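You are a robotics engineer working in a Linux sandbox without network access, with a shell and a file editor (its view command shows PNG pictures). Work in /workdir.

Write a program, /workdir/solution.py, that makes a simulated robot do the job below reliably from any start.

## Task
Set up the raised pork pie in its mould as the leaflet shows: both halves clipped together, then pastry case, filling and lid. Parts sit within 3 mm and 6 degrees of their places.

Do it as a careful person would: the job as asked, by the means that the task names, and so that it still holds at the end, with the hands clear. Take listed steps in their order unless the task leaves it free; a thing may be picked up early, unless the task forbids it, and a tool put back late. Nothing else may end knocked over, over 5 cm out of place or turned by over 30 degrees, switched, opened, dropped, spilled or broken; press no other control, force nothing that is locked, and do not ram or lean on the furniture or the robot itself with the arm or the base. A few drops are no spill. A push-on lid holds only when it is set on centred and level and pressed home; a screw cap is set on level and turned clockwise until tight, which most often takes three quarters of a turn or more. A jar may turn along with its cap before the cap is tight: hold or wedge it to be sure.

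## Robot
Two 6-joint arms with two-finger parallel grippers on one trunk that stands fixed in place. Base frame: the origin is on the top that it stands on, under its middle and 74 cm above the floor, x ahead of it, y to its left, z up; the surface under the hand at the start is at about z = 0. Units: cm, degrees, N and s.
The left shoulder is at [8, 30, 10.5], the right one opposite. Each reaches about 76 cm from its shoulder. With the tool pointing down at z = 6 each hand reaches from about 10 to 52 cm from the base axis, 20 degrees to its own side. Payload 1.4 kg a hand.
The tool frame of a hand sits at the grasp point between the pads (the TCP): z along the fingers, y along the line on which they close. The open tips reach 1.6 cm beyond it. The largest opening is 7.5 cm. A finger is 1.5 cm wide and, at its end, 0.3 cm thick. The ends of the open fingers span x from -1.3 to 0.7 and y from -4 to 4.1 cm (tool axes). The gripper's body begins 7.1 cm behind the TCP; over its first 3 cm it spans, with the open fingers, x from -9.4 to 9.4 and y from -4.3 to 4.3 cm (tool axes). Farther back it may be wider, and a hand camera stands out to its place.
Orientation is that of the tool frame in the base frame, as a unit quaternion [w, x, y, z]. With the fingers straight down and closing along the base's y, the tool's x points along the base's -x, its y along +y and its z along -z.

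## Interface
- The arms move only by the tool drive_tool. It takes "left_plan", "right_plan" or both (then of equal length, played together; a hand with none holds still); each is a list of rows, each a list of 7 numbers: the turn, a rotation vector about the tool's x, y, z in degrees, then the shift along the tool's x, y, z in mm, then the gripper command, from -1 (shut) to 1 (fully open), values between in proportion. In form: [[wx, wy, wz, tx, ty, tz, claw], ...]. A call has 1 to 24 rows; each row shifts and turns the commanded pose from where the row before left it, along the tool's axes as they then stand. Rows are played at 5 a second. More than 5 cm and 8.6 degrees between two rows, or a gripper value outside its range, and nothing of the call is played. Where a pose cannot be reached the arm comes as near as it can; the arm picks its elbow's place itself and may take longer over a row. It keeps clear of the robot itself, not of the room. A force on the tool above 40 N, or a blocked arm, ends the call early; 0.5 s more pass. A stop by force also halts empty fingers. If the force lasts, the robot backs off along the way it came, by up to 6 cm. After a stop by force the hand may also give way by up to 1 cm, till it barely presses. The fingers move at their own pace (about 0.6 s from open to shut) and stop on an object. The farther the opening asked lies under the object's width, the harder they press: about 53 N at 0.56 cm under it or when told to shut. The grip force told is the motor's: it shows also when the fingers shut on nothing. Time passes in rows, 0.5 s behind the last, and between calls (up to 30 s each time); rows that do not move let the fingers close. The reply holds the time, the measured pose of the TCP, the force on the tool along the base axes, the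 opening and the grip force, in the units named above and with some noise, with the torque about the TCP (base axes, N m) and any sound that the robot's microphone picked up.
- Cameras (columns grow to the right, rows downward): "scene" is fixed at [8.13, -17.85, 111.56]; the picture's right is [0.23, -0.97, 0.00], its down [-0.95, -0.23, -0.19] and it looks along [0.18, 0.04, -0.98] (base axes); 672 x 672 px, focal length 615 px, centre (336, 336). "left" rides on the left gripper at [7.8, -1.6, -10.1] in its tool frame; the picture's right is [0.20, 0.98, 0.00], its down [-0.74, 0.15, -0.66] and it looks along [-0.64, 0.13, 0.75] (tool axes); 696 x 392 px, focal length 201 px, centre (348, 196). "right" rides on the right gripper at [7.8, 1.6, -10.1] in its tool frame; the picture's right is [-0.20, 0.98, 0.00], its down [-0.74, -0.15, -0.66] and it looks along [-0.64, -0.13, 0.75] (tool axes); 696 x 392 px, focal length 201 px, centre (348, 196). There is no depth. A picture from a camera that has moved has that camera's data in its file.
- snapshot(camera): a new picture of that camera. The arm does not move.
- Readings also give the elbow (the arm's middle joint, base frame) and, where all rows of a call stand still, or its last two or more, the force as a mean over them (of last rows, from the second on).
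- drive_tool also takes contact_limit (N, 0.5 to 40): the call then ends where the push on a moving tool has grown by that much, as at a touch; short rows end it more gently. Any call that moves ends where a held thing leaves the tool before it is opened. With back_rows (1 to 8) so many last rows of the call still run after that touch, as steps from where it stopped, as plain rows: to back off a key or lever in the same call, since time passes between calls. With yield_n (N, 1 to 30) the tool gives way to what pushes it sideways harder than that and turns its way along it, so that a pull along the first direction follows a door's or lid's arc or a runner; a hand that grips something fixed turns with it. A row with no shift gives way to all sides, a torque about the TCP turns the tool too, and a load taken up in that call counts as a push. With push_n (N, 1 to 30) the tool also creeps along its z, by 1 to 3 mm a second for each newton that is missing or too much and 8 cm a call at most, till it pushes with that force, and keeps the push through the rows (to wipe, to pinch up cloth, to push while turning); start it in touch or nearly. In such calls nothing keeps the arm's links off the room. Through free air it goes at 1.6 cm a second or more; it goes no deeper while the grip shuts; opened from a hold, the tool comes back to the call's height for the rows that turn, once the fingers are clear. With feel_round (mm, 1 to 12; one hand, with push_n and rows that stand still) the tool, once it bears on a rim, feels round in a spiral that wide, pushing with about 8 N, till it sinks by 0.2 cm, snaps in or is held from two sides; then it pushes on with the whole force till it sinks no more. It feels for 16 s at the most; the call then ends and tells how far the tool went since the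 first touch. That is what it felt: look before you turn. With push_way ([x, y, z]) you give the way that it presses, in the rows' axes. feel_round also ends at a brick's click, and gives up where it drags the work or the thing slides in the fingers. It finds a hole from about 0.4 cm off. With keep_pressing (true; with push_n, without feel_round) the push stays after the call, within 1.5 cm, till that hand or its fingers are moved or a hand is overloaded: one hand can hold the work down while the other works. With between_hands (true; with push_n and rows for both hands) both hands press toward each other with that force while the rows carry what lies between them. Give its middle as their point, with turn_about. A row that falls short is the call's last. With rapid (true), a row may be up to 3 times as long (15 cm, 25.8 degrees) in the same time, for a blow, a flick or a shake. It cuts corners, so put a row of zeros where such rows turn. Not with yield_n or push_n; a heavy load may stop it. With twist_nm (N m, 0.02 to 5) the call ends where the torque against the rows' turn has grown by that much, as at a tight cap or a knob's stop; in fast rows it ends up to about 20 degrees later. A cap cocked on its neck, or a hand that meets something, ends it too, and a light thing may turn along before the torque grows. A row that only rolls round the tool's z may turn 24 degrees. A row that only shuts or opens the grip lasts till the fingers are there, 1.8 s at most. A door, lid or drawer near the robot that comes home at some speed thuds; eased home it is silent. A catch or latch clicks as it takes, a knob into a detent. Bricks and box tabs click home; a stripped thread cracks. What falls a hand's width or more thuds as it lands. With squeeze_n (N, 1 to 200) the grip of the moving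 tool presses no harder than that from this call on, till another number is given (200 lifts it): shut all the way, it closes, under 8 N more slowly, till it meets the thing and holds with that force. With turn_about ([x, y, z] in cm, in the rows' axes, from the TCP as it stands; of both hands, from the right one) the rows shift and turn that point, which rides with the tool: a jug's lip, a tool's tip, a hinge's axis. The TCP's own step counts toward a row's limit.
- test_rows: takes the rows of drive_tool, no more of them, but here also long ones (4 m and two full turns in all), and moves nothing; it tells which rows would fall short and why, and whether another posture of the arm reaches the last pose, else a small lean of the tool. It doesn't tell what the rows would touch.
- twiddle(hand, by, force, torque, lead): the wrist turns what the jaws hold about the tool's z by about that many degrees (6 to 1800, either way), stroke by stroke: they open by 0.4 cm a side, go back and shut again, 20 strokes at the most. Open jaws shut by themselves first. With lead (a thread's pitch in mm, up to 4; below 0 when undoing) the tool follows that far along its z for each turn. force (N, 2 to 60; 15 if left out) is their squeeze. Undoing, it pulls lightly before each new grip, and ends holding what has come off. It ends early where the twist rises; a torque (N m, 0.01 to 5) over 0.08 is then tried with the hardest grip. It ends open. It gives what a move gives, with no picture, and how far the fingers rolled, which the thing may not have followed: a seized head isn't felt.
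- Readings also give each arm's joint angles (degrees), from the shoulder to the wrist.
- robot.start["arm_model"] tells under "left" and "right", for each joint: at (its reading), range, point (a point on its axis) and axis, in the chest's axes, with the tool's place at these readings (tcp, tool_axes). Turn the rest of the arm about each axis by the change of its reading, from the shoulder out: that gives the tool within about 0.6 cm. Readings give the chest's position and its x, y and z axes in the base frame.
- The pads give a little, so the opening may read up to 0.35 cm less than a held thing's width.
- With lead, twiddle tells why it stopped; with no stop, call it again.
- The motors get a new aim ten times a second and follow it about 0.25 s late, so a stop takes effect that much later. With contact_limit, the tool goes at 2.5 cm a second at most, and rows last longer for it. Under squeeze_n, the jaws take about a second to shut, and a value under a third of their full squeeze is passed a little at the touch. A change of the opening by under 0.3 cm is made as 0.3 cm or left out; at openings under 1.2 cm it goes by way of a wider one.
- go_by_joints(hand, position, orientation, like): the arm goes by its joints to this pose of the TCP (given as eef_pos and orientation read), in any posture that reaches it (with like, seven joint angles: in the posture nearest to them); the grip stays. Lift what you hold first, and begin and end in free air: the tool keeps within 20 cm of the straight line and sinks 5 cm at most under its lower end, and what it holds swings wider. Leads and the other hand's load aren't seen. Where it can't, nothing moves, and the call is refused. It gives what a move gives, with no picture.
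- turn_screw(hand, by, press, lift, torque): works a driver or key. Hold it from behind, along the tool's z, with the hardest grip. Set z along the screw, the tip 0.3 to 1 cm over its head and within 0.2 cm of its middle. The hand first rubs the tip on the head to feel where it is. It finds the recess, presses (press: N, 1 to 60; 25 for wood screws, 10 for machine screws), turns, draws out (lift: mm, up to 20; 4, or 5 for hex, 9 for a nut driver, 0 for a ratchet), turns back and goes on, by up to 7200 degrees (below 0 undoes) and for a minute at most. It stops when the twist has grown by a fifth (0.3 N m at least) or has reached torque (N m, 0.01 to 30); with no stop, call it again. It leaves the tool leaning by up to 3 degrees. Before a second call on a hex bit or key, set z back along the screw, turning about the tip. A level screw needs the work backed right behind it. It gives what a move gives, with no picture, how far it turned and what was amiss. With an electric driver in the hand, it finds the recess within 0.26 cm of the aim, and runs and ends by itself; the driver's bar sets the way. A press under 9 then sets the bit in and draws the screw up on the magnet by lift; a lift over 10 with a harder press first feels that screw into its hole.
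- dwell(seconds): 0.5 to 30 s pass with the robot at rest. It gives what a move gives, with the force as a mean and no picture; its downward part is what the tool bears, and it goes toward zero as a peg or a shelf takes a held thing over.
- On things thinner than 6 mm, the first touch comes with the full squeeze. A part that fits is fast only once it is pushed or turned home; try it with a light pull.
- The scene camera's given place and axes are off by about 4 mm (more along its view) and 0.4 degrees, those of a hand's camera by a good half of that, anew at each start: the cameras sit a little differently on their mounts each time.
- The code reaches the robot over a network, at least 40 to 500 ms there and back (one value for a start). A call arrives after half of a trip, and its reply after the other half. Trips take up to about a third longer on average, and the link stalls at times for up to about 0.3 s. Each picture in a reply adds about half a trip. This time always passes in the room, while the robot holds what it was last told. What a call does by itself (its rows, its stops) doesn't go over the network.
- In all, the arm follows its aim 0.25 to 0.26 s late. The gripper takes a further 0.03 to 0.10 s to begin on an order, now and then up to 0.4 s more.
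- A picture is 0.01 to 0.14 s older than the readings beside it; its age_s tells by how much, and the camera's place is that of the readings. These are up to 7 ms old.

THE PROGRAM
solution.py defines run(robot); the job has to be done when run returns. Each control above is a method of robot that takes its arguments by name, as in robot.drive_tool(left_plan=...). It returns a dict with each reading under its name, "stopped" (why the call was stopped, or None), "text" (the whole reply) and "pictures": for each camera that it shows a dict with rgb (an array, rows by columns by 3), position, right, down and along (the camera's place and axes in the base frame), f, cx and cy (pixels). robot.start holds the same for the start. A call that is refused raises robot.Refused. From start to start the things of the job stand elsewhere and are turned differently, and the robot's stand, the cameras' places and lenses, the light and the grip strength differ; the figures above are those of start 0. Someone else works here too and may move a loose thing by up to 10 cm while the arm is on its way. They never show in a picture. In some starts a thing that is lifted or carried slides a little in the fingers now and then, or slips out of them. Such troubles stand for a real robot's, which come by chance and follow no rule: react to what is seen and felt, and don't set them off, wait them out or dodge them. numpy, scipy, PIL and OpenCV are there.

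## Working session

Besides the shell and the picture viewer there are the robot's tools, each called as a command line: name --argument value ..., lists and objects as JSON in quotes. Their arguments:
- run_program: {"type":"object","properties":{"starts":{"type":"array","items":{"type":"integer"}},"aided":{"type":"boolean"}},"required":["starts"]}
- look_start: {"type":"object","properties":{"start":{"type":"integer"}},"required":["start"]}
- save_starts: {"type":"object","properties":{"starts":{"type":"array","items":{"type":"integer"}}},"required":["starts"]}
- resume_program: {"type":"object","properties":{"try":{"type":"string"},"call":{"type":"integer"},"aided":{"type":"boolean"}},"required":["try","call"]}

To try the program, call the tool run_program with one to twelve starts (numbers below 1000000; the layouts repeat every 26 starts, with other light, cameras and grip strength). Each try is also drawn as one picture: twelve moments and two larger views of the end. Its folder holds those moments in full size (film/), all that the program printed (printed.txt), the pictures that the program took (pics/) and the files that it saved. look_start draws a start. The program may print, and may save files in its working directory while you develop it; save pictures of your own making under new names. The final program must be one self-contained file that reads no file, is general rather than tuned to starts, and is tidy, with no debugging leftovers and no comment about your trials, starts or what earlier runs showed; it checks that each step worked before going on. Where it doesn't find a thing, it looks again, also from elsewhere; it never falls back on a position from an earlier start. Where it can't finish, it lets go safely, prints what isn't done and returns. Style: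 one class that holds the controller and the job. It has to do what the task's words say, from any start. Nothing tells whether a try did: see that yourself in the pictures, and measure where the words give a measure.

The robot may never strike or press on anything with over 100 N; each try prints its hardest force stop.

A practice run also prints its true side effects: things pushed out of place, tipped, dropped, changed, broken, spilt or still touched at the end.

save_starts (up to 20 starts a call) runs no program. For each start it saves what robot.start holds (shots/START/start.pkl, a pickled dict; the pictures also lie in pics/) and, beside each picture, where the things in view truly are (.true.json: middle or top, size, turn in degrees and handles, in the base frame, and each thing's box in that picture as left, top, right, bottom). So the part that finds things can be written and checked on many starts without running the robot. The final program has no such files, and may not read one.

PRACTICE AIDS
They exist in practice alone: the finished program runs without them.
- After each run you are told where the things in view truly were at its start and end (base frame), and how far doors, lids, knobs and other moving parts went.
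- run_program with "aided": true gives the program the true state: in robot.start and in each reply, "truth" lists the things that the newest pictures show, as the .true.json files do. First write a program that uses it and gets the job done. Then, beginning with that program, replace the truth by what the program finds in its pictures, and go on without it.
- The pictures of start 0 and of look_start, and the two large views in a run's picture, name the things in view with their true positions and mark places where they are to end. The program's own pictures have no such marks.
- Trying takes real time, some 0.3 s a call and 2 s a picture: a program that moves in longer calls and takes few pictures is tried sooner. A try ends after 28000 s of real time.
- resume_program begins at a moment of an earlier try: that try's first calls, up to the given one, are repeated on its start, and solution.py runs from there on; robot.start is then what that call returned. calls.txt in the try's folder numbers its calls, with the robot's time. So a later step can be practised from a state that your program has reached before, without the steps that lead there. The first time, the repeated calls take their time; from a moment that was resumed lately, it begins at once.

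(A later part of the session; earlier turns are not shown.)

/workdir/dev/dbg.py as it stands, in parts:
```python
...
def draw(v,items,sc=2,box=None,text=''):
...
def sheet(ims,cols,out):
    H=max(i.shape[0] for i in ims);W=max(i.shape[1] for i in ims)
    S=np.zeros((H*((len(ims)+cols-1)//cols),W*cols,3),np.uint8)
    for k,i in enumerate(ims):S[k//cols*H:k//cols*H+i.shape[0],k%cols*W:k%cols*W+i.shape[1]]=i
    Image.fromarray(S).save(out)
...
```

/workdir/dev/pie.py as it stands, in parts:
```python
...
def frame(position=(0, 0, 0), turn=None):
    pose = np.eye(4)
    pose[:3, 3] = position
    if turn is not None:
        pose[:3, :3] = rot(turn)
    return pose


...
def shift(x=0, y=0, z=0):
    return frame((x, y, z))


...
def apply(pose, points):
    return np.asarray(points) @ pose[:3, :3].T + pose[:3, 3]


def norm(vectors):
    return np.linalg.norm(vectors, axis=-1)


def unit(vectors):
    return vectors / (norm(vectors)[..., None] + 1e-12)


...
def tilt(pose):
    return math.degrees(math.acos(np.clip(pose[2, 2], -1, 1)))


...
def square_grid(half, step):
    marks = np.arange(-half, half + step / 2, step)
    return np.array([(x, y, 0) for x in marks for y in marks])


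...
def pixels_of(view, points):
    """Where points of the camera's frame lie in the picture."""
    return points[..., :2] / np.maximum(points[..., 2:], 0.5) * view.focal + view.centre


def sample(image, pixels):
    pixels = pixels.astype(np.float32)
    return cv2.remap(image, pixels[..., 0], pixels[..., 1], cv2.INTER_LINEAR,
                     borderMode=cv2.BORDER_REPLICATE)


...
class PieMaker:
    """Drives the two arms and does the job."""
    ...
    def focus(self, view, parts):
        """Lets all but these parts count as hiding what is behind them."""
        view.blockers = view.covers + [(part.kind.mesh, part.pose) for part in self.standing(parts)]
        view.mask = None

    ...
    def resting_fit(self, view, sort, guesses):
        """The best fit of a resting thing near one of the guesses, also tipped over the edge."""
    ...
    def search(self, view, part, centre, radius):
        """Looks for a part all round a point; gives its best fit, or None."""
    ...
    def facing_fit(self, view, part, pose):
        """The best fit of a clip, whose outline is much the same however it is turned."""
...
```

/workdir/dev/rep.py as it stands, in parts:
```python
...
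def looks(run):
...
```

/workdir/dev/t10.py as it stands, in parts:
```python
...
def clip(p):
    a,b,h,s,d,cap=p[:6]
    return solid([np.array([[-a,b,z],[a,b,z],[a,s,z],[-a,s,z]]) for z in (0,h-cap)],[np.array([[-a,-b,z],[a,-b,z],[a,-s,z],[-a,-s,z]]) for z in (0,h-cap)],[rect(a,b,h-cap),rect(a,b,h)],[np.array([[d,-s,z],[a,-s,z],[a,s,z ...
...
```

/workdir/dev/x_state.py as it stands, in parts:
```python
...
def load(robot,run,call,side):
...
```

```bash
cd /workdir; grep  "INJECT\|SETBACK\|take \|inspect\|stock\|HUNT\|SEATED\|DOUBT\|fingers 0 " runs/052_start188/dev.log | cut -c1-175 | sed 's/  */ /g' | awk '$1>=100 && $1<=640'
```

```text
113 inspect half 0.56 [0.12 0.08 1.80|-0.0 0.0 -1.6] e(0.0 0.0 -0.0 -1 0/0)
113 SEATED half True s0.46 0.05 1.0 [0.01 -0.01 0.30|-0.0 0.1 -1.0] TRUE hal(0.07 -0.05 0.0 0/0) hal(-0.07 -0.15 0.0 -1/0)
117 stock case off [ 0. -0. -0.] 20 (0, 0)
117 take clip right 8.2 [0.48 -0.00 5.40|31.3 -0.0 177.3] [ 44. -5. 121. 50. -14. -45.]
120 inspect clip 0.50 [13.03 -9.44 1.50|-0.0 0.0 -2.8] e(0.1 -0.0 -0.0 -3 0/0)
120 take clip right 8.2 [0.48 -0.00 5.40|31.3 -0.0 177.3] [ 44. -5. 122. 49. -14. -42.]
126 fingers 0 -> 1.14 55.6 N
127 SETBACK the mould clip has slipped out
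132 stock case off [ 0. -0. -0.] 20 (0, 0)
132 take clip left 8.5 [-0.48 0.00 5.40|0.0 -20.0 0.0] [-63. 29. 80. 53. 9. 25.]
136 inspect clip 0.48 [13.16 -9.36 1.50|-0.0 0.0 4.4] e(0.1 -0.2 0.0 4 0/0)
136 take clip left 8.5 [-0.48 0.00 5.40|0.0 -20.0 0.0] [-64. 30. 80. 52. 7. 21.]
143 fingers 0 -> 1.15 55.6 N
147 SETBACK the mould clip has slipped out
153 stock clip off [ 1. 0. -0.] -47 (90, 90) case off [ 0. -0. -0.] 20 (0, 0)
153 take half left 1.0 [0.68 3.20 4.58|15.7 -0.0 179.3] TRUE-UP [-48. 21. 92. 59. 7. 43.]
157 inspect half 0.53 [0.13 -0.15 1.80|-0.2 -0.0 178.8] e(-0.1 -0.1 -0.0 1 0/0)
157 SEATED half False s0.43 0.26 0.4 [-0.00 -0.26 0.30|-0.0 -0.0 179.6] TRUE hal(0.07 -0.05 0.0 0/0) hal(-0.07 -0.15 0.0 -1/0)
157 take half left 1.0 [0.68 3.20 4.58|15.7 -0.0 179.3] TRUE-UP [-48. 21. 92. 59. 7. 43.]
166 fingers 0 -> 0.32 55.9 N
170 inspect half 0.52 [0.08 0.02 1.80|-0.2 -0.0 177.2] e(-0.2 0.0 0.0 0 0/0)
170 SEATED half True s0.42 0.15 1.7 [-0.05 -0.11 0.30|-0.0 -0.0 178.3] TRUE hal(0.16 0.45 0.0 -5/0) hal(-0.07 0.05 0.0 -2/0)
175 stock clip off [ 1. 0. -0.] -48 (90, 90) case off [ 0. -0. -0.] 20 (0, 0)
175 take half left 1.4 [-0.68 3.20 4.58|0.0 -10.0 0.0] TRUE-UP [-42. 33. 75. 66. 8. 50.]
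179 inspect half 0.60 [0.03 0.66 1.80|0.0 -0.1 -6.3] e(0.1 0.1 0.0 -0 0/0)
179 SEATED half False s0.50 0.54 5.5 [-0.12 0.54 0.30|-0.0 -0.0 -5.5] TRUE hal(0.16 0.45 0.0 -5/0) hal(-0.07 0.05 0.0 -2/0)
179 take half left 1.4 [-0.68 3.20 4.58|0.0 -10.0 0.0] TRUE-UP [-41. 34. 73. 67. 8. 55.]
188 fingers 0 -> 0.29 56.2 N
192 inspect half 0.57 [0.22 0.14 1.80|-0.0 0.0 -2.4] e(-0.0 0.1 0.0 -1 0/0)
192 SEATED half True s0.47 0.10 1.7 [0.03 0.04 0.30|-0.0 0.1 -1.7] TRUE hal(0.17 0.05 0.0 -1/0) hal(0.14 -0.45 0.0 2/0)
196 stock clip off [ 1. 0. -0.] -47 (90, 90) case off [ 0. -0. -0.] 20 (0, 0)
196 take clip left 20.7 [-0.00 1.38 4.92|-61.9 61.9 73.7] aside [-47. 9. 115. 49. 7. 44.]
200 inspect clip 0.33 [-6.29 -7.60 2.24|120.9 -4.2 133.0] e(0.1 -0.1 0.2 61 85/90)
200 take clip left 20.6 [1.18 0.00 2.31|-137.9 -0.0 -115.7] aside [-49. 7. 117. 44. 9. 42.]
209 fingers 0 -> 1.12 55.8 N
223 stock case off [ 0. -0. -0.] 20 (0, 0)
223 take clip left 13.6 [-0.48 0.00 5.40|0.0 -20.0 0.0] [-33. -13. 128. 53. 16. 54.]
227 inspect clip 0.53 [-13.06 -9.42 1.50|-0.0 -0.0 2.0] e(0.1 0.1 -0.0 2 0/0)
227 take clip left 13.6 [-0.48 0.00 5.40|0.0 -20.0 0.0] [-32. -13. 128. 53. 16. 54.]
233 fingers 0 -> 1.14 55.3 N
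236 SETBACK the mould clip has slipped out
242 stock clip off [ 0. -0. -0.] 42 (90, 90) case off [ 0. -0. -0.] 20 (0, 0)
243 take clip left 3.3 [-1.17 -0.00 5.02|-87.3 -0.0 157.4] aside [-29. -13. 138. 38. 28. 58.]
247 inspect clip 0.48 [-12.02 -9.46 2.30|0.7 90.0 -0.7] e(0.1 0.0 -0.0 35 90/90)
247 take clip left 20.7 [-1.18 0.00 4.01|-0.0 -100.0 -0.0] aside [-47. 3. 122. 48. 7. 43.]
256 fingers 0 -> 1.14 55.7 N
270 stock clip off [0. 0. 0.] 10 (90, 90) clip off [0. 0. 0.] -74 (90, 90) case off [ 0. -0. -0.] 20 (0, 0)
271 take clip left 3.6 [-1.17 -0.00 5.02|-87.3 -0.0 157.4] aside [ 13. -16. 139. 59. 32. 94.]
275 inspect clip 0.55 [-21.18 -8.67 2.30|122.2 10.4 -122.2] e(0.1 0.1 0.0 -30 90/90)
276 take clip left 3.6 [-1.17 -0.00 5.02|-87.3 -0.0 157.4] aside [ 13. -16. 139. 58. 32. 94.]
284 fingers 0 -> 1.14 56.0 N
285 SETBACK the mould clip has slipped out
291 stock clip off [0. 0. 0.] 10 (90, 90) clip off [0. 0. 0.] -37 (90, 90) case off [ 0. -0. -0.] 20 (0, 0)
292 take clip left 4.6 [-1.17 -0.00 5.02|-87.3 -0.0 157.4] aside [ 13. -16. 140. 57. 32. 92.]
296 inspect clip 0.55 [-21.07 -8.49 2.30|122.4 10.1 -122.4] e(0.2 -0.1 0.0 -5 90/90)
297 take clip left 4.6 [-1.17 -0.00 5.02|-87.3 -0.0 157.4] aside [ 12. -15. 139. 58. 32. 93.]
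303 fingers 0 -> 1.12 56.1 N
304 SETBACK the mould clip has slipped out
310 stock clip off [0. 0. 0.] 11 (90, 90) clip off [ 0. 0. -0.] -59 (90, 90) case off [ 0. -0. -0.] 20 (0, 0)
310 take clip left 3.9 [1.17 0.00 5.02|-0.0 58.0 0.0] aside [ -3. 9. 116. 59. 32. 98.]
314 inspect clip 0.53 [-15.38 -1.08 2.30|-7.7 -89.8 -7.7] e(-0.0 0.2 -0.0 45 90/90)
314 take clip left 3.7 [1.17 0.00 5.02|-0.0 58.0 0.0] aside [ -3. 9. 117. 59. 32. 98.]
323 fingers 0 -> 1.14 56.0 N
337 stock clip off [ 0. -0. -0.] 0 (0, 180) clip off [ 0. 0. -0.] -63 (90, 90) case off [ 0. -0. -0.] 20 (0, 0)
337 take clip left 10.3 [0.48 -0.00 5.40|31.3 -0.0 177.3] [ -8. 8. 108. 58. 19. 71.]
341 inspect clip 0.42 [-20.64 3.27 1.50|-0.0 0.0 -166.0] e(0.2 -0.3 0.0 4 0/180)
341 take clip left 10.3 [0.48 -0.00 5.40|31.3 -0.0 177.3] [ -8. 8. 108. 56. 18. 67.]
348 fingers 0 -> 1.12 55.8 N
408 SETBACK the mould clip does not go in
420 stock clip off [ 0. -0. 0.] 0 (0, 180) clip off [ 0. 0. -0.] -63 (90, 90) case off [ 0. -0. -0.] 20 (0, 0)
420 take half left 1.4 [-0.68 3.20 4.58|0.0 -10.0 0.0] TRUE-UP [-41. 33. 75. 66. 8. 51.]
424 inspect half 0.59 [0.22 0.15 1.80|0.0 -0.1 -3.0] e(0.0 0.0 -0.0 -0 0/0)
424 SEATED half True s0.49 0.13 2.1 [0.06 0.06 0.30|-0.0 0.0 -2.1] TRUE hal(0.17 0.05 0.0 -2/0) hal(0.04 -0.45 0.0 2/0)
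428 stock clip off [ 0. -0. 0.] 0 (0, 180) clip off [ 0. 0. -0.] -63 (90, 90) case off [ 0. -0. -0.] 20 (0, 0)
428 take half left 1.0 [0.68 3.20 4.58|15.7 -0.0 179.3] TRUE-UP [-48. 21. 92. 59. 7. 45.]
432 inspect half 0.48 [0.04 -0.03 1.80|-0.0 0.0 175.8] e(0.3 0.3 0.0 -5 0/0)
432 SEATED half False s0.35 0.30 3.4 [-0.15 -0.18 0.30|0.2 0.0 176.6] TRUE hal(0.17 0.05 0.0 -2/0) hal(0.04 -0.45 0.0 2/0)
432 take half left 1.0 [0.68 3.20 4.58|15.7 -0.0 179.3] TRUE-UP [-48. 21. 92. 60. 7. 46.]
437 fingers 0 -> 0.27 56.0 N
441 inspect half 0.54 [0.18 0.19 1.80|-0.2 -0.0 177.9] e(-0.1 -0.1 0.0 -0 0/0)
441 SEATED half True s0.44 0.13 0.0 [-0.05 -0.11 0.30|-0.0 0.0 180.0] TRUE hal(0.04 0.15 0.0 -1/0) hal(-0.14 -0.06 0.0 0/0)
446 stock clip off [ 0. -0. 0.] 0 (0, 180) clip off [ 0. 0. -0.] -67 (90, 90) case off [ 0. -0. -0.] 20 (0, 0)
446 take clip left 10.7 [0.61 -0.00 5.38|15.7 -0.0 179.3] [-13. 11. 104. 64. 10. 87.]
450 inspect clip 0.54 [-20.76 2.84 1.50|-0.0 -0.0 169.4] e(-0.1 -0.4 -0.0 -1 0/180)
450 take clip left 10.7 [0.61 -0.00 5.38|15.7 -0.0 179.3] [-13. 11. 104. 64. 10. 88.]
459 fingers 0 -> 1.12 55.6 N
526 SETBACK the mould clip does not go in
538 stock clip off [ 0. -0. 0.] 0 (0, 180) clip off [ 0. 0. -0.] -67 (90, 90) case off [ 0. -0. -0.] 20 (0, 0)
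538 take half left 1.4 [-0.68 3.20 4.58|0.0 -10.0 0.0] TRUE-UP [-41. 34. 74. 66. 8. 51.]
542 inspect half 0.56 [0.33 0.49 1.79|0.0 -0.0 -2.9] e(0.0 -0.0 -0.0 0 0/0)
542 SEATED half True s0.46 0.20 0.8 [0.05 0.18 0.30|-0.0 0.1 -0.8] TRUE hal(0.04 0.15 0.0 -1/0) hal(-0.14 -0.06 0.0 0/0)
546 stock clip off [ 0. -0. 0.] 0 (0, 180) clip off [ 0. 0. -0.] -67 (90, 90) case off [ 0. -0. -0.] 20 (0, 0)
546 take half left 1.1 [0.68 3.20 4.58|15.7 -0.0 179.3] TRUE-UP [-48. 22. 92. 59. 7. 44.]
550 inspect half 0.56 [0.22 0.21 1.79|0.0 0.0 177.6] e(-0.1 -0.0 0.0 -0 0/0)
550 SEATED half True s0.46 0.17 0.4 [-0.09 -0.15 0.30|0.2 0.1 179.7] TRUE hal(0.04 0.15 0.0 -1/0) hal(-0.14 -0.06 0.0 0/0)
554 stock clip off [ 0. -0. 0.] 0 (0, 180) clip off [ 0. 0. -0.] -67 (90, 90) case off [ 0. -0. -0.] 20 (0, 0)
554 take clip left 10.8 [0.61 -0.00 5.38|15.7 -0.0 179.3] [-12. 10. 105. 64. 10. 88.]
558 inspect clip 0.49 [-21.23 2.77 1.50|0.0 -0.0 171.5] e(-0.0 -0.3 -0.0 2 0/180)
558 take clip left 10.9 [0.61 -0.00 5.38|15.7 -0.0 179.3] [-12. 11. 105. 64. 10. 86.]
566 fingers 0 -> 1.12 55.6 N
569 SETBACK the mould clip has slipped out
575 stock clip off [ 0. 0. -0.] -55 (90, 90) clip off [ 0. 0. -0.] -60 (90, 90) case off [ 0. -0. -0.] 20 (0, 0)
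575 take clip left 3.6 [-0.00 1.37 5.12|-45.2 45.2 81.5] aside [ 14. -16. 140. 57. 32. 92.]
579 inspect clip 0.53 [-21.40 -8.51 2.30|124.3 6.3 -124.3] e(0.1 -0.1 -0.0 -80 90/90)
579 take clip left 3.9 [-1.17 -0.00 5.02|-87.3 -0.0 157.4] aside [ 13. -13. 137. 60. 32. 99.]
585 fingers 0 -> 1.14 56.2 N
599 stock clip off [ 0. 0. -0.] -20 (90, 90) case off [ 0. -0. -0.] 20 (0, 0)
599 take clip left 13.8 [0.61 -0.00 5.38|15.7 -0.0 179.3] [ -8. 23. 88. 72. -9. -109.]
602 inspect clip 0.58 [-20.96 8.49 1.50|0.0 0.0 15.3] e(-0.1 0.1 -0.0 4 0/0)
602 take clip left 14.9 [0.78 -0.00 5.30|0.0 0.0 180.0] [ -4. 20. 94. 66. -0. -109.]
611 fingers 0 -> 1.14 56.5 N
```

```bash
cd /workdir; grep  "INJECT\|SETBACK\|take \|inspect\|stock\|HUNT\|SEATED\|DOUBT\|fingers 0 " runs/052_start188/dev.log | cut -c1-215 | sed 's/  */ /g; s/case off \[ 0. -0. -0.\] 20 (0, 0)//' | awk '$1>640 && $1<930' | grep -v "stock *$"
```

```text
641 inspect clip 0.65 [-5.71 0.61 1.77|-0.2 -0.0 179.2] e(-0.0 0.0 -0.0 1 0/0)
641 SEATED clip True s0.55 0.13 1.1 [-6.03 0.06 0.30|-0.0 0.0 -178.9] TRUE hal(0.04 0.15 0.0 0/0) hal(-0.04 -0.05 0.0 -1/0) cli(0.14 0.09 0.0 0/0)
645 stock clip off [ 0. 0. -0.] -46 (90, 90) 
645 take clip left 3.7 [-1.17 -0.00 5.02|-87.3 -0.0 157.4] aside [ 4. 2. 124. 57. 32. 95.]
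649 inspect clip 0.52 [-24.20 -2.35 2.30|1.2 90.0 -1.2] e(0.2 -0.2 0.0 78 90/90)
649 take clip left 20.8 [-1.18 0.00 4.01|-0.0 -100.0 -0.0] aside [-18. 2. 122. 53. 10. 73.]
652 inspect clip 0.54 [-24.17 -2.33 2.30|0.6 90.0 -0.6] e(0.2 -0.2 -0.0 85 90/90)
652 take clip left 20.8 [-1.18 0.00 4.01|-0.0 -100.0 -0.0] aside [-18. 3. 122. 53. 10. 73.]
661 fingers 0 -> 1.12 56.1 N
675 stock clip off [0. 0. 0.] -85 (90, 90) 
675 take clip left 3.5 [-1.17 -0.00 5.02|-87.3 -0.0 157.4] aside [ 10. -3. 129. 54. 32. 90.]
679 inspect clip 0.53 [-20.88 -2.70 2.30|122.0 10.7 -122.0] e(0.0 -0.1 0.0 -51 90/90)
679 take clip left 3.4 [-1.17 -0.00 5.02|-87.3 -0.0 157.4] aside [ 9. -3. 129. 53. 32. 89.]
686 fingers 0 -> 1.14 55.8 N
700 take clip left 16.8 [-0.48 0.00 5.40|0.0 -20.0 0.0] [ -9. -6. 122. 57. 19. 69.]
704 inspect clip 0.47 [-20.89 -3.05 1.50|0.0 0.0 12.3] e(0.1 -0.2 0.0 2 0/0)
704 take clip left 16.8 [-0.48 0.00 5.40|0.0 -20.0 0.0] [ -9. -5. 122. 56. 19. 67.]
710 fingers 0 -> 1.15 55.5 N
713 SETBACK the mould clip has slipped out
719 stock clip off [ 0. 0. -0.] 19 (0, 0) 
719 take clip right 11.3 [0.48 -0.00 5.40|31.3 -0.0 177.3] [ 63. 34. 73. 59. -14. -43.]
723 inspect clip 0.40 [-7.90 -9.26 1.50|-0.0 0.0 4.4] e(-0.1 0.2 -0.0 5 0/0)
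723 take clip right 11.2 [0.48 -0.00 5.40|31.3 -0.0 177.3] [ 64. 32. 76. 55. -10. -29.]
732 fingers 0 -> 1.15 56.0 N
760 inspect clip 0.56 [6.48 0.12 1.83|0.0 -0.0 -1.9] e(0.0 0.2 0.0 0 0/0)
760 SEATED clip True s0.46 0.04 0.3 [6.10 0.01 0.30|-0.1 0.2 0.3] TRUE hal(0.04 0.05 0.0 0/0) hal(0.06 0.05 0.0 0/0) cli(0.14 0.09 0.0 0/0) cli(0.15 0.02 0.0 0/0)
763 take case left 10.7 [0.47 -0.00 5.78|46.6 -0.0 173.9] [-36. 45. 55. 58. 21. 43.]
768 inspect case 0.48 [6.21 11.65 1.50|0.0 0.0 167.2] e(-0.0 -0.0 -0.0 -1 0/0)
768 take case left 14.1 [0.42 -0.00 5.66|68.9 -0.0 166.3] [-30. 47. 56. 61. 42. 66.]
777 fingers 0 -> 5.17 4.7 N
803 inspect case 0.51 [0.35 0.18 2.22|-0.2 -0.1 178.8] e(-0.1 -0.1 -0.0 0 0/0)
803 SEATED case True s0.61 0.24 1.2 [0.18 -0.16 0.70|0.0 0.0 -178.8] TRUE hal(0.04 0.05 0.0 0/0) hal(0.06 -0.05 0.0 0/0) cli(0.14 0.09 0.0 0/0) cli(0.15 0.02 0.0 0/0) cas(0.1 -0.1 0.0 1/0)
807 take filling right 14.5 [-0.49 0.00 4.20|0.0 -20.0 0.0] [ 27. -15. 132. 54. -18. -63.]
810 inspect filling 0.50 [21.54 -9.80 1.50|-0.0 0.0 -179.7] e(0.0 -0.0 -0.0 0 0/0)
810 take filling right 14.6 [-0.49 0.00 4.20|0.0 -20.0 0.0] [ 27. -15. 132. 54. -18. -62.]
817 fingers 0 -> 4.46 3.5 N
851 inspect filling 0.62 [0.19 0.20 2.83|-0.3 -0.1 179.0] e(-0.0 -0.1 0.0 -1 0/0)
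851 DOUBT moved half s0.41 [0.40 0.00 0.30|0.0 0.0 0.6]
851 SEATED filling True s0.32 0.16 1.0 [-0.12 -0.11 1.30|-0.0 0.0 -179.0] TRUE hal(0.04 0.05 0.0 0/0) hal(0.06 -0.05 0.0 0/0) cli(0.14 0.09 0.0 0/0) cli(0.15 0.02 0.0 0/0) cas(0 -0.1 0.0 1/0) fil(-0.2 -0.11 0.1 2/0
854 take half NONE
857 SETBACK the mould half is not where it was
861 stock half MISSING
861 HUNT half
864 stock half off [18. -3. -2.] 178 (0, 0)
864 take half NONE
868 inspect half 0.19 [2.34 23.84 1.54|36.4 -29.6 170.1] e(19.4 -2.7 -1.1 -177 31/0)
868 take half NONE
868 SETBACK the mould half cannot be reached
873 stock half off [ 12. -17. 0.] 167 (43, 0)
873 take half NONE
876 SETBACK the mould half is not where it was
881 stock half MISSING
881 HUNT half
884 stock half off [ 15. -25. -1.] -139 (12, 0)
884 take half NONE
887 inspect half 0.12 [23.10 18.06 1.71|-21.0 -52.6 -122.1] e(17.2 -23.8 -0.1 -139 46/0)
887 take half NONE
887 SETBACK the mould half cannot be reached
891 stock half off [15. 8. -2.] 173 (0, 0)
922 take half NONE
926 SETBACK the mould half is not where it was
```

```bash
cd /workdir/dev; export OMP_NUM_THREADS=1; cat > /tmp/t3.py <<'EOF'
import sys;sys.path.insert(0,'/workdir/dev')
from rep import *
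ims=[]
for call,m,h,v,T,s in looks(sys.argv[1]):
    if call in map(int,sys.argv[2:]):
        p=min((p for p in m.parts if p.kind is CLIP and p.pose is not None and not p.placed),key=lambda p:norm((p.pose-h.pose)[:2,3]))
        c=pixels_of(v,apply(inv(v.pose),apply(p.pose,CLIP.centre)));x,y=np.clip(c,45,(650,346));box=(x-45,y-45,x+45,y+45);v.mask=None
        ims+=[draw(v,[],4,box,str(call))]
sheet(ims,4,'/tmp/m.png')
EOF
python3 /tmp/t3.py 052_start188 200 247 275 296 314 317 341 450 558 579 602 649
```

```text
(no output)
```

View /tmp/m.png

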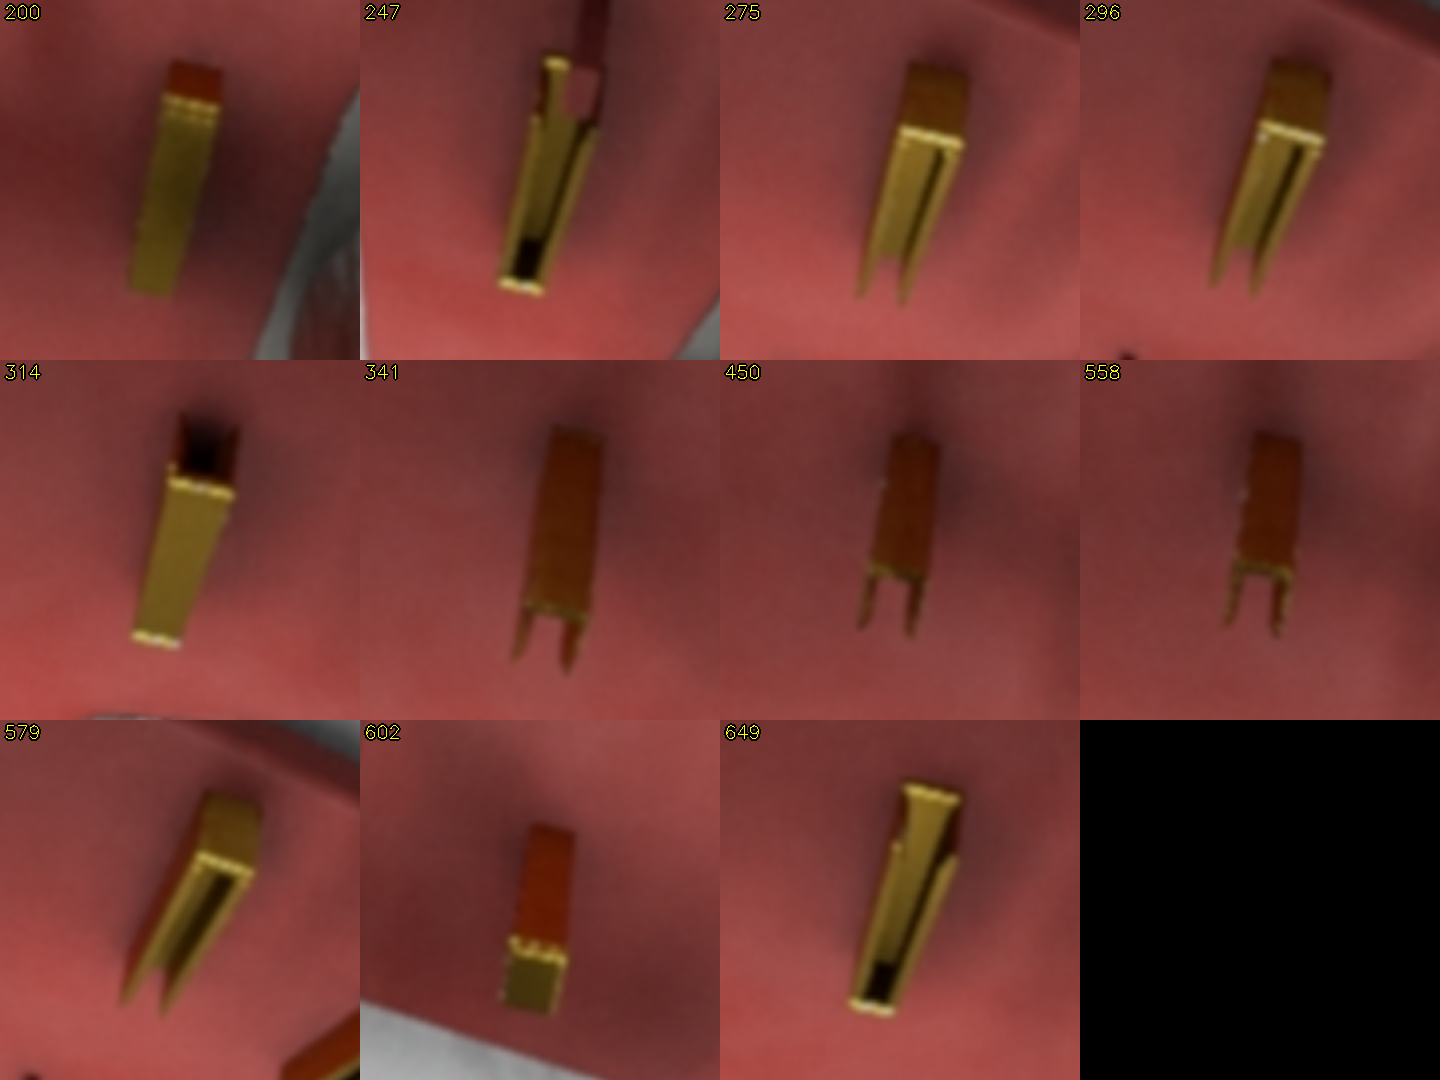

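```bash
cd /workdir/dev; export OMP_NUM_THREADS=1; cat > t_ends.py <<'EOF'
"""collects close looks at lying or upturned clips -> /tmp/ends.pkl"""
from rep import *
import re
out=[]
for f in sorted(glob.glob('/workdir/runs/0[345]*/dev.log')):
    run=f.split('/')[-2]
    L={int(l.split()[0]):l for l in open(f) if re.search(r'inspect clip.*/(8\d|9\d|180)\)',l)}
    if not L:continue
    try:
      for call,m,h,v,T,s in looks(run):
        if call in L:
            x=[float(q) for q in re.split(r'[ |]+',re.search(r'\[(.*?)\]',L[call]).group(1))]
            P=m.board@frame(x[:3],x[3:]);p=min((p for p in m.parts if p.kind is CLIP and p.pose is not None and not p.placed),key=lambda p:norm((p.pose-P)[:2,3]))
            m.focus(v,[p]);out.append((run,call,v,P,L[call].split()[-1]))
    except Exception as e:print(run,repr(e)[:80])
pickle.dump(out,open('/tmp/ends.pkl','wb'));print(len(out))
ims=[]
for i,(run,call,v,P,t) in enumerate(out):
    c=pixels_of(v,apply(inv(v.pose),apply(P,CLIP.centre)));x,y=np.clip(c,40,(655,351)).round();box=(x-40,y-40,x+40,y+40)
    im=draw(v,[],2.5,box,f'{i} {run[1:3]}/{call}');q=(pixels_of(v,apply(inv(v.pose),apply(P,(0,0,6.6))))-box[:2])*2.5
    cv2.circle(im,tuple(q.astype(int).tolist()),4,(0,255,0),-1);ims.append(im)
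sheet(ims,8,'/tmp/m.png')
EOF
python3 t_ends.py
```

```text
92
```

View /tmp/m.png

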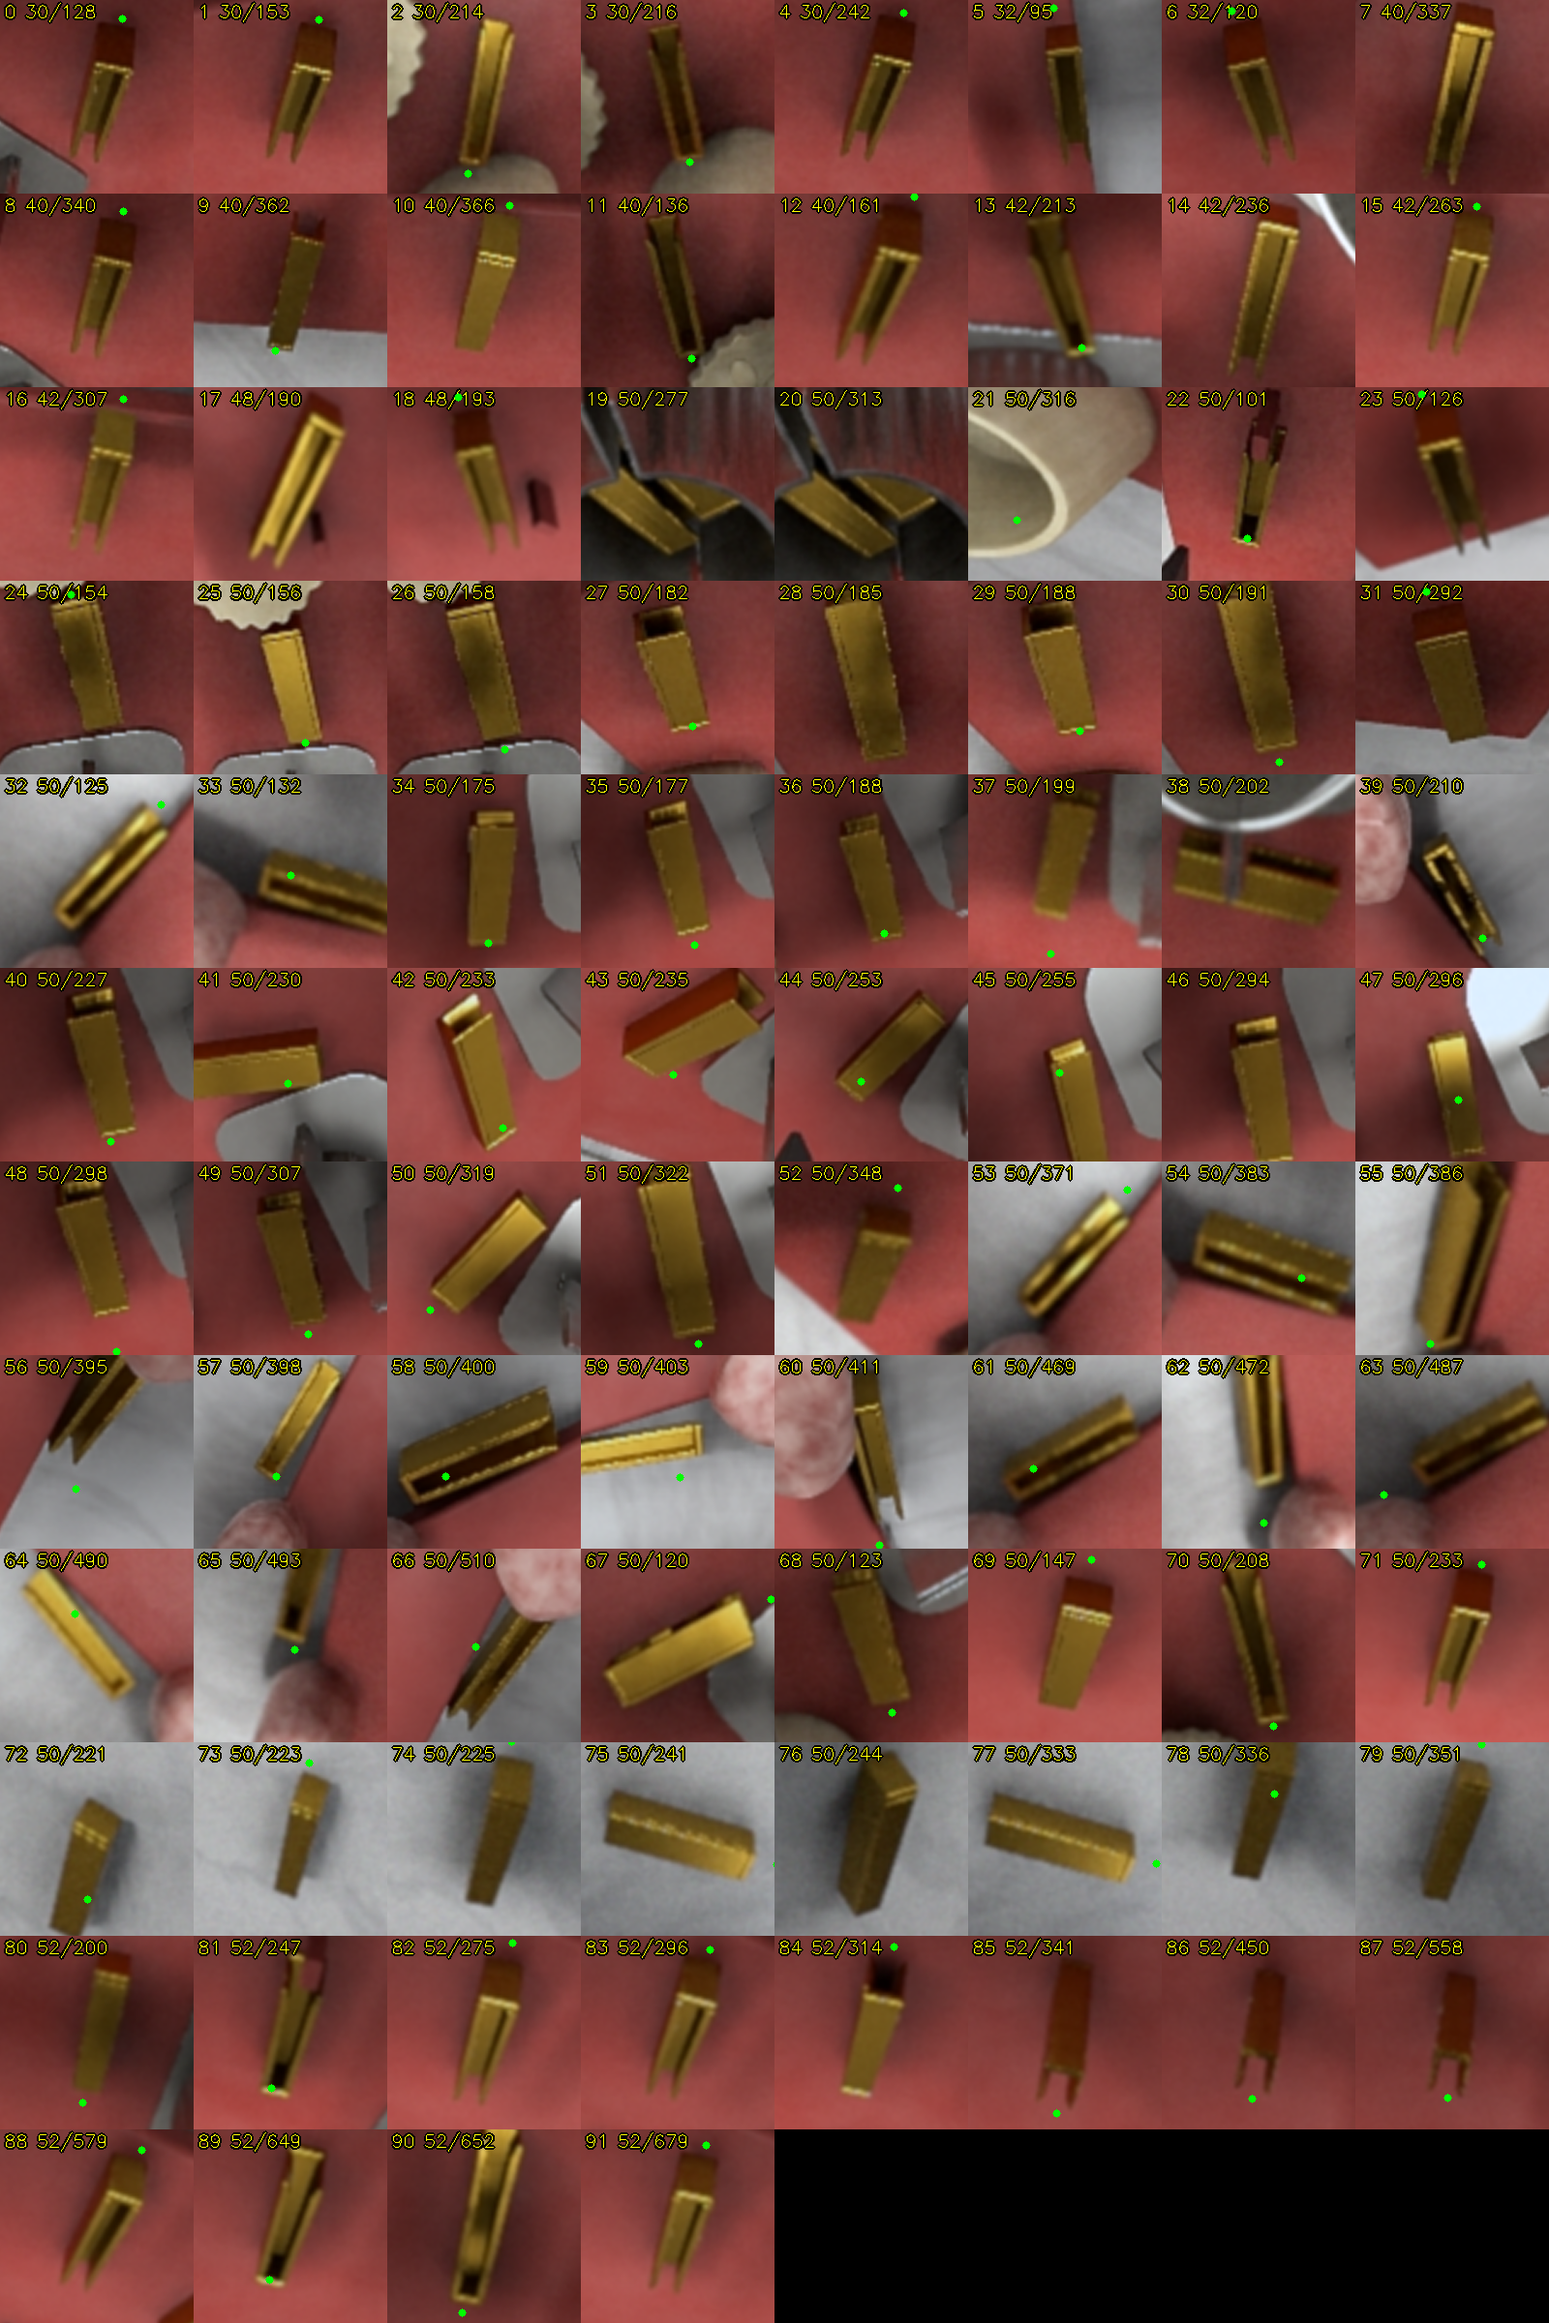

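```bash
cd /workdir/dev; export OMP_NUM_THREADS=1; cat > t_ends2.py <<'EOF'
from rep import *
data=pickle.load(open('/tmp/ends.pkl','rb'))
T=[0,1,4,5,6,7,8,10,12,14,15,16,17,18,23,24,25,26,31,52,69,71,72,73,74,76,78,79,80,82,83,88,91]
B=[2,3,9,11,13,22,27,28,29,30,32,34,35,36,37,40,42,44,45,46,47,48,49,50,51,53,68,70,81,84,89,90]
U=[85,86,87]
if __name__=='__main__':
  out={};runs={}
  for i in T+B+U:runs.setdefault(data[i][0],{})[data[i][1]]=i
  for run,cs in runs.items():
    for call,m,h,v,_,s in looks(run):
        if call not in cs:continue
        i=cs[call];P=data[i][3];p=min((p for p in m.parts if p.kind is CLIP and p.pose is not None and not p.placed),key=lambda p:norm((p.pose-P)[:2,3]))
        p.pose=P;m.focus(v,[p]);f=m.resting_fit(v,CLIP,[P])
        if f.rating<.5:
            g=m.search(v,p,P[:3,3],3)
            if g and g.rating>1.15*f.rating:f=g
        m.focus(v,[p]);out[i]=(v,f.pose,f.rating,m.board)
  pickle.dump(out,open('/tmp/ends2.pkl','wb'))
EOF
python3 t_ends2.py; cat > t_ends3.py <<'EOF'
from t_ends2 import *
out=pickle.load(open('/tmp/ends2.pkl','rb'))
class F:start=pickle.load(open('/workdir/shots/0/start.pkl','rb'))
m=PieMaker(F);p=m.parts[2];bad=[]
for i in T+B+U:
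    v,P,r,m.board=out[i];p.left_at=shift(99) if i not in U else P;f=m.facing_fit(v,p,P);Q=inv(v.pose)@f.pose
    a,b=pixels_of(v,apply(Q,[(0,0,5.6),(0,0,0)]));got='U' if tilt(f.pose)>135 else 'S' if tilt(f.pose)<45 else 'T' if a[1]<b[1] else 'B';want='T' if i in T else 'B' if i in B else 'U'
    eye=inv(Q)[:3,3];z=5.6*(eye[2]>2.8);facing=abs(unit(eye-(0,0,z))[2])*(not 0<eye[2]<5.6)
    c=sample(v.image,pixels_of(v,apply(Q,[square_grid(1,.5)*(.5,.33,0)+(0,0,z)])))[0]
    if len(sys.argv)>1:print(i,want,got,'r%.2f facing %.2f'%(r,facing),'mean',c.mean(0).round(),'spread %.2f'%(norm(c.std(0))/(norm(c.mean(0))+10)))
    if got!=want:bad.append((i,want,got,round(facing,2)))
print(bad)
EOF
python3 t_ends3.py v | awk '$6>0.25 || /^\[/'
```

```text
0 T T r0.57 facing 0.73 mean [59. 16.  1.] spread 0.06
1 T T r0.59 facing 0.73 mean [73. 34.  5.] spread 0.08
4 T T r0.58 facing 0.69 mean [60. 16.  1.] spread 0.08
5 T T r0.58 facing 0.51 mean [70. 22.  3.] spread 0.06
6 T T r0.50 facing 0.70 mean [69. 18.  1.] spread 0.08
7 T T r0.60 facing 0.33 mean [85. 30.  7.] spread 0.05
8 T T r0.57 facing 0.71 mean [58. 20.  2.] spread 0.06
10 T T r0.61 facing 0.72 mean [93. 70. 20.] spread 0.04
12 T T r0.51 facing 0.67 mean [65. 22.  2.] spread 0.09
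14 T T r0.50 facing 0.35 mean [99. 32. 10.] spread 0.05
15 T T r0.56 facing 0.70 mean [85. 52. 12.] spread 0.09
16 T T r0.52 facing 0.72 mean [95. 72. 22.] spread 0.03
17 T T r0.59 facing 0.33 mean [85. 32.  8.] spread 0.18
18 T T r0.50 facing 0.70 mean [61. 17.  2.] spread 0.08
23 T T r0.42 facing 0.68 mean [76. 21.  1.] spread 0.07
24 T B r0.67 facing 0.43 mean [72. 44. 33.] spread 0.81
25 T B r0.66 facing 0.46 mean [82. 58. 48.] spread 0.78
26 T B r0.63 facing 0.44 mean [112.  81.  39.] spread 0.51
31 T B r0.62 facing 0.71 mean [61. 16.  1.] spread 0.05
52 T B r0.47 facing 0.74 mean [58. 21.  2.] spread 0.09
69 T B r0.56 facing 0.72 mean [79. 24.  2.] spread 0.07
71 T T r0.57 facing 0.70 mean [78. 21.  2.] spread 0.07
72 T T r0.39 facing 0.62 mean [105.  89.  52.] spread 0.31
73 T T r0.57 facing 0.73 mean [119. 100.  60.] spread 0.29
74 T T r0.44 facing 0.68 mean [89. 75. 42.] spread 0.23
76 T B r0.38 facing 0.61 mean [81. 63. 24.] spread 0.10
78 T T r0.44 facing 0.69 mean [83. 63. 19.] spread 0.09
79 T T r0.47 facing 0.42 mean [95. 76. 37.] spread 0.05
80 T B r0.42 facing 0.49 mean [80. 23.  5.] spread 0.07
82 T T r0.54 facing 0.69 mean [77. 37.  7.] spread 0.09
83 T T r0.54 facing 0.70 mean [74. 38.  7.] spread 0.09
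88 T T r0.53 facing 0.68 mean [84. 53. 14.] spread 0.09
91 T T r0.52 facing 0.71 mean [80. 42.  9.] spread 0.10
3 B B r0.54 facing 0.50 mean [73. 49. 15.] spread 0.25
9 B B r0.58 facing 0.53 mean [60. 25. 21.] spread 0.19
11 B B r0.54 facing 0.48 mean [71. 49. 15.] spread 0.22
13 B B r0.45 facing 0.70 mean [61. 42.  9.] spread 0.23
22 B B r0.52 facing 0.73 mean [61. 23. 20.] spread 0.28
27 B B r0.65 facing 0.73 mean [39. 21.  6.] spread 0.63
28 B B r0.58 facing 0.33 mean [76. 53. 16.] spread 0.19
29 B B r0.62 facing 0.70 mean [41. 22.  6.] spread 0.60
30 B B r0.65 facing 0.34 mean [87. 62. 20.] spread 0.19
34 B B r0.63 facing 0.49 mean [120.  92.  36.] spread 0.13
35 B B r0.67 facing 0.57 mean [89. 63. 22.] spread 0.43
36 B B r0.58 facing 0.48 mean [66. 44. 14.] spread 0.19
37 B B r0.51 facing 0.54 mean [59. 33. 16.] spread 0.13
40 B B r0.61 facing 0.58 mean [69. 49. 16.] spread 0.48
42 B B r0.60 facing 0.65 mean [119.  89.  39.] spread 0.57
44 B T r0.62 facing 0.27 mean [104.  78.  25.] spread 0.17
45 B T r0.60 facing 0.45 mean [174. 147.  61.] spread 0.19
46 B B r0.64 facing 0.59 mean [104.  78.  30.] spread 0.53
47 B S r0.55 facing 0.94 mean [93. 71. 22.] spread 0.25
48 B B r0.57 facing 0.60 mean [79. 57. 20.] spread 0.51
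49 B B r0.51 facing 0.50 mean [49. 31.  9.] spread 0.31
51 B B r0.65 facing 0.34 mean [98. 67. 21.] spread 0.23
68 B B r0.57 facing 0.49 mean [74. 54. 18.] spread 0.24
70 B B r0.51 facing 0.39 mean [107.  77.  28.] spread 0.17
81 B B r0.47 facing 0.70 mean [99. 56. 37.] spread 0.22
84 B B r0.53 facing 0.72 mean [28.  8.  5.] spread 0.40
89 B B r0.52 facing 0.70 mean [119.  92.  33.] spread 0.31
90 B B r0.54 facing 0.32 mean [173. 137.  53.] spread 0.18
85 U S r0.47 facing 0.72 mean [137.  66.  59.] spread 0.14
86 U S r0.54 facing 0.81 mean [119.  58.  52.] spread 0.14
87 U S r0.50 facing 0.82 mean [112.  53.  47.] spread 0.17
[(24, 'T', 'B', np.float64(0.43)), (25, 'T', 'B', np.float64(0.46)), (26, 'T', 'B', np.float64(0.44)), (31, 'T', 'B', np.float64(0.71)), (52, 'T', 'B', np.float64(0.74)), (69, 'T', 'B', np.float64(0.72)), (76, 'T', 'B', np.float64(0.61)), (80, 'T', 'B', np.float64(0.49)), (44, 'B', 'T', np.float64(0.27)), (45, 'B', 'T', np.float64(0.45)), (47, 'B', 'S', np.float64(0.94)), (53, 'B', 'T', np.float64(0.11)), (85, 'U', 'S', np.float64(0.72)), (86, 'U', 'S', np.float64(0.81)), (87, 'U', 'S', np.float64(0.82))]
```

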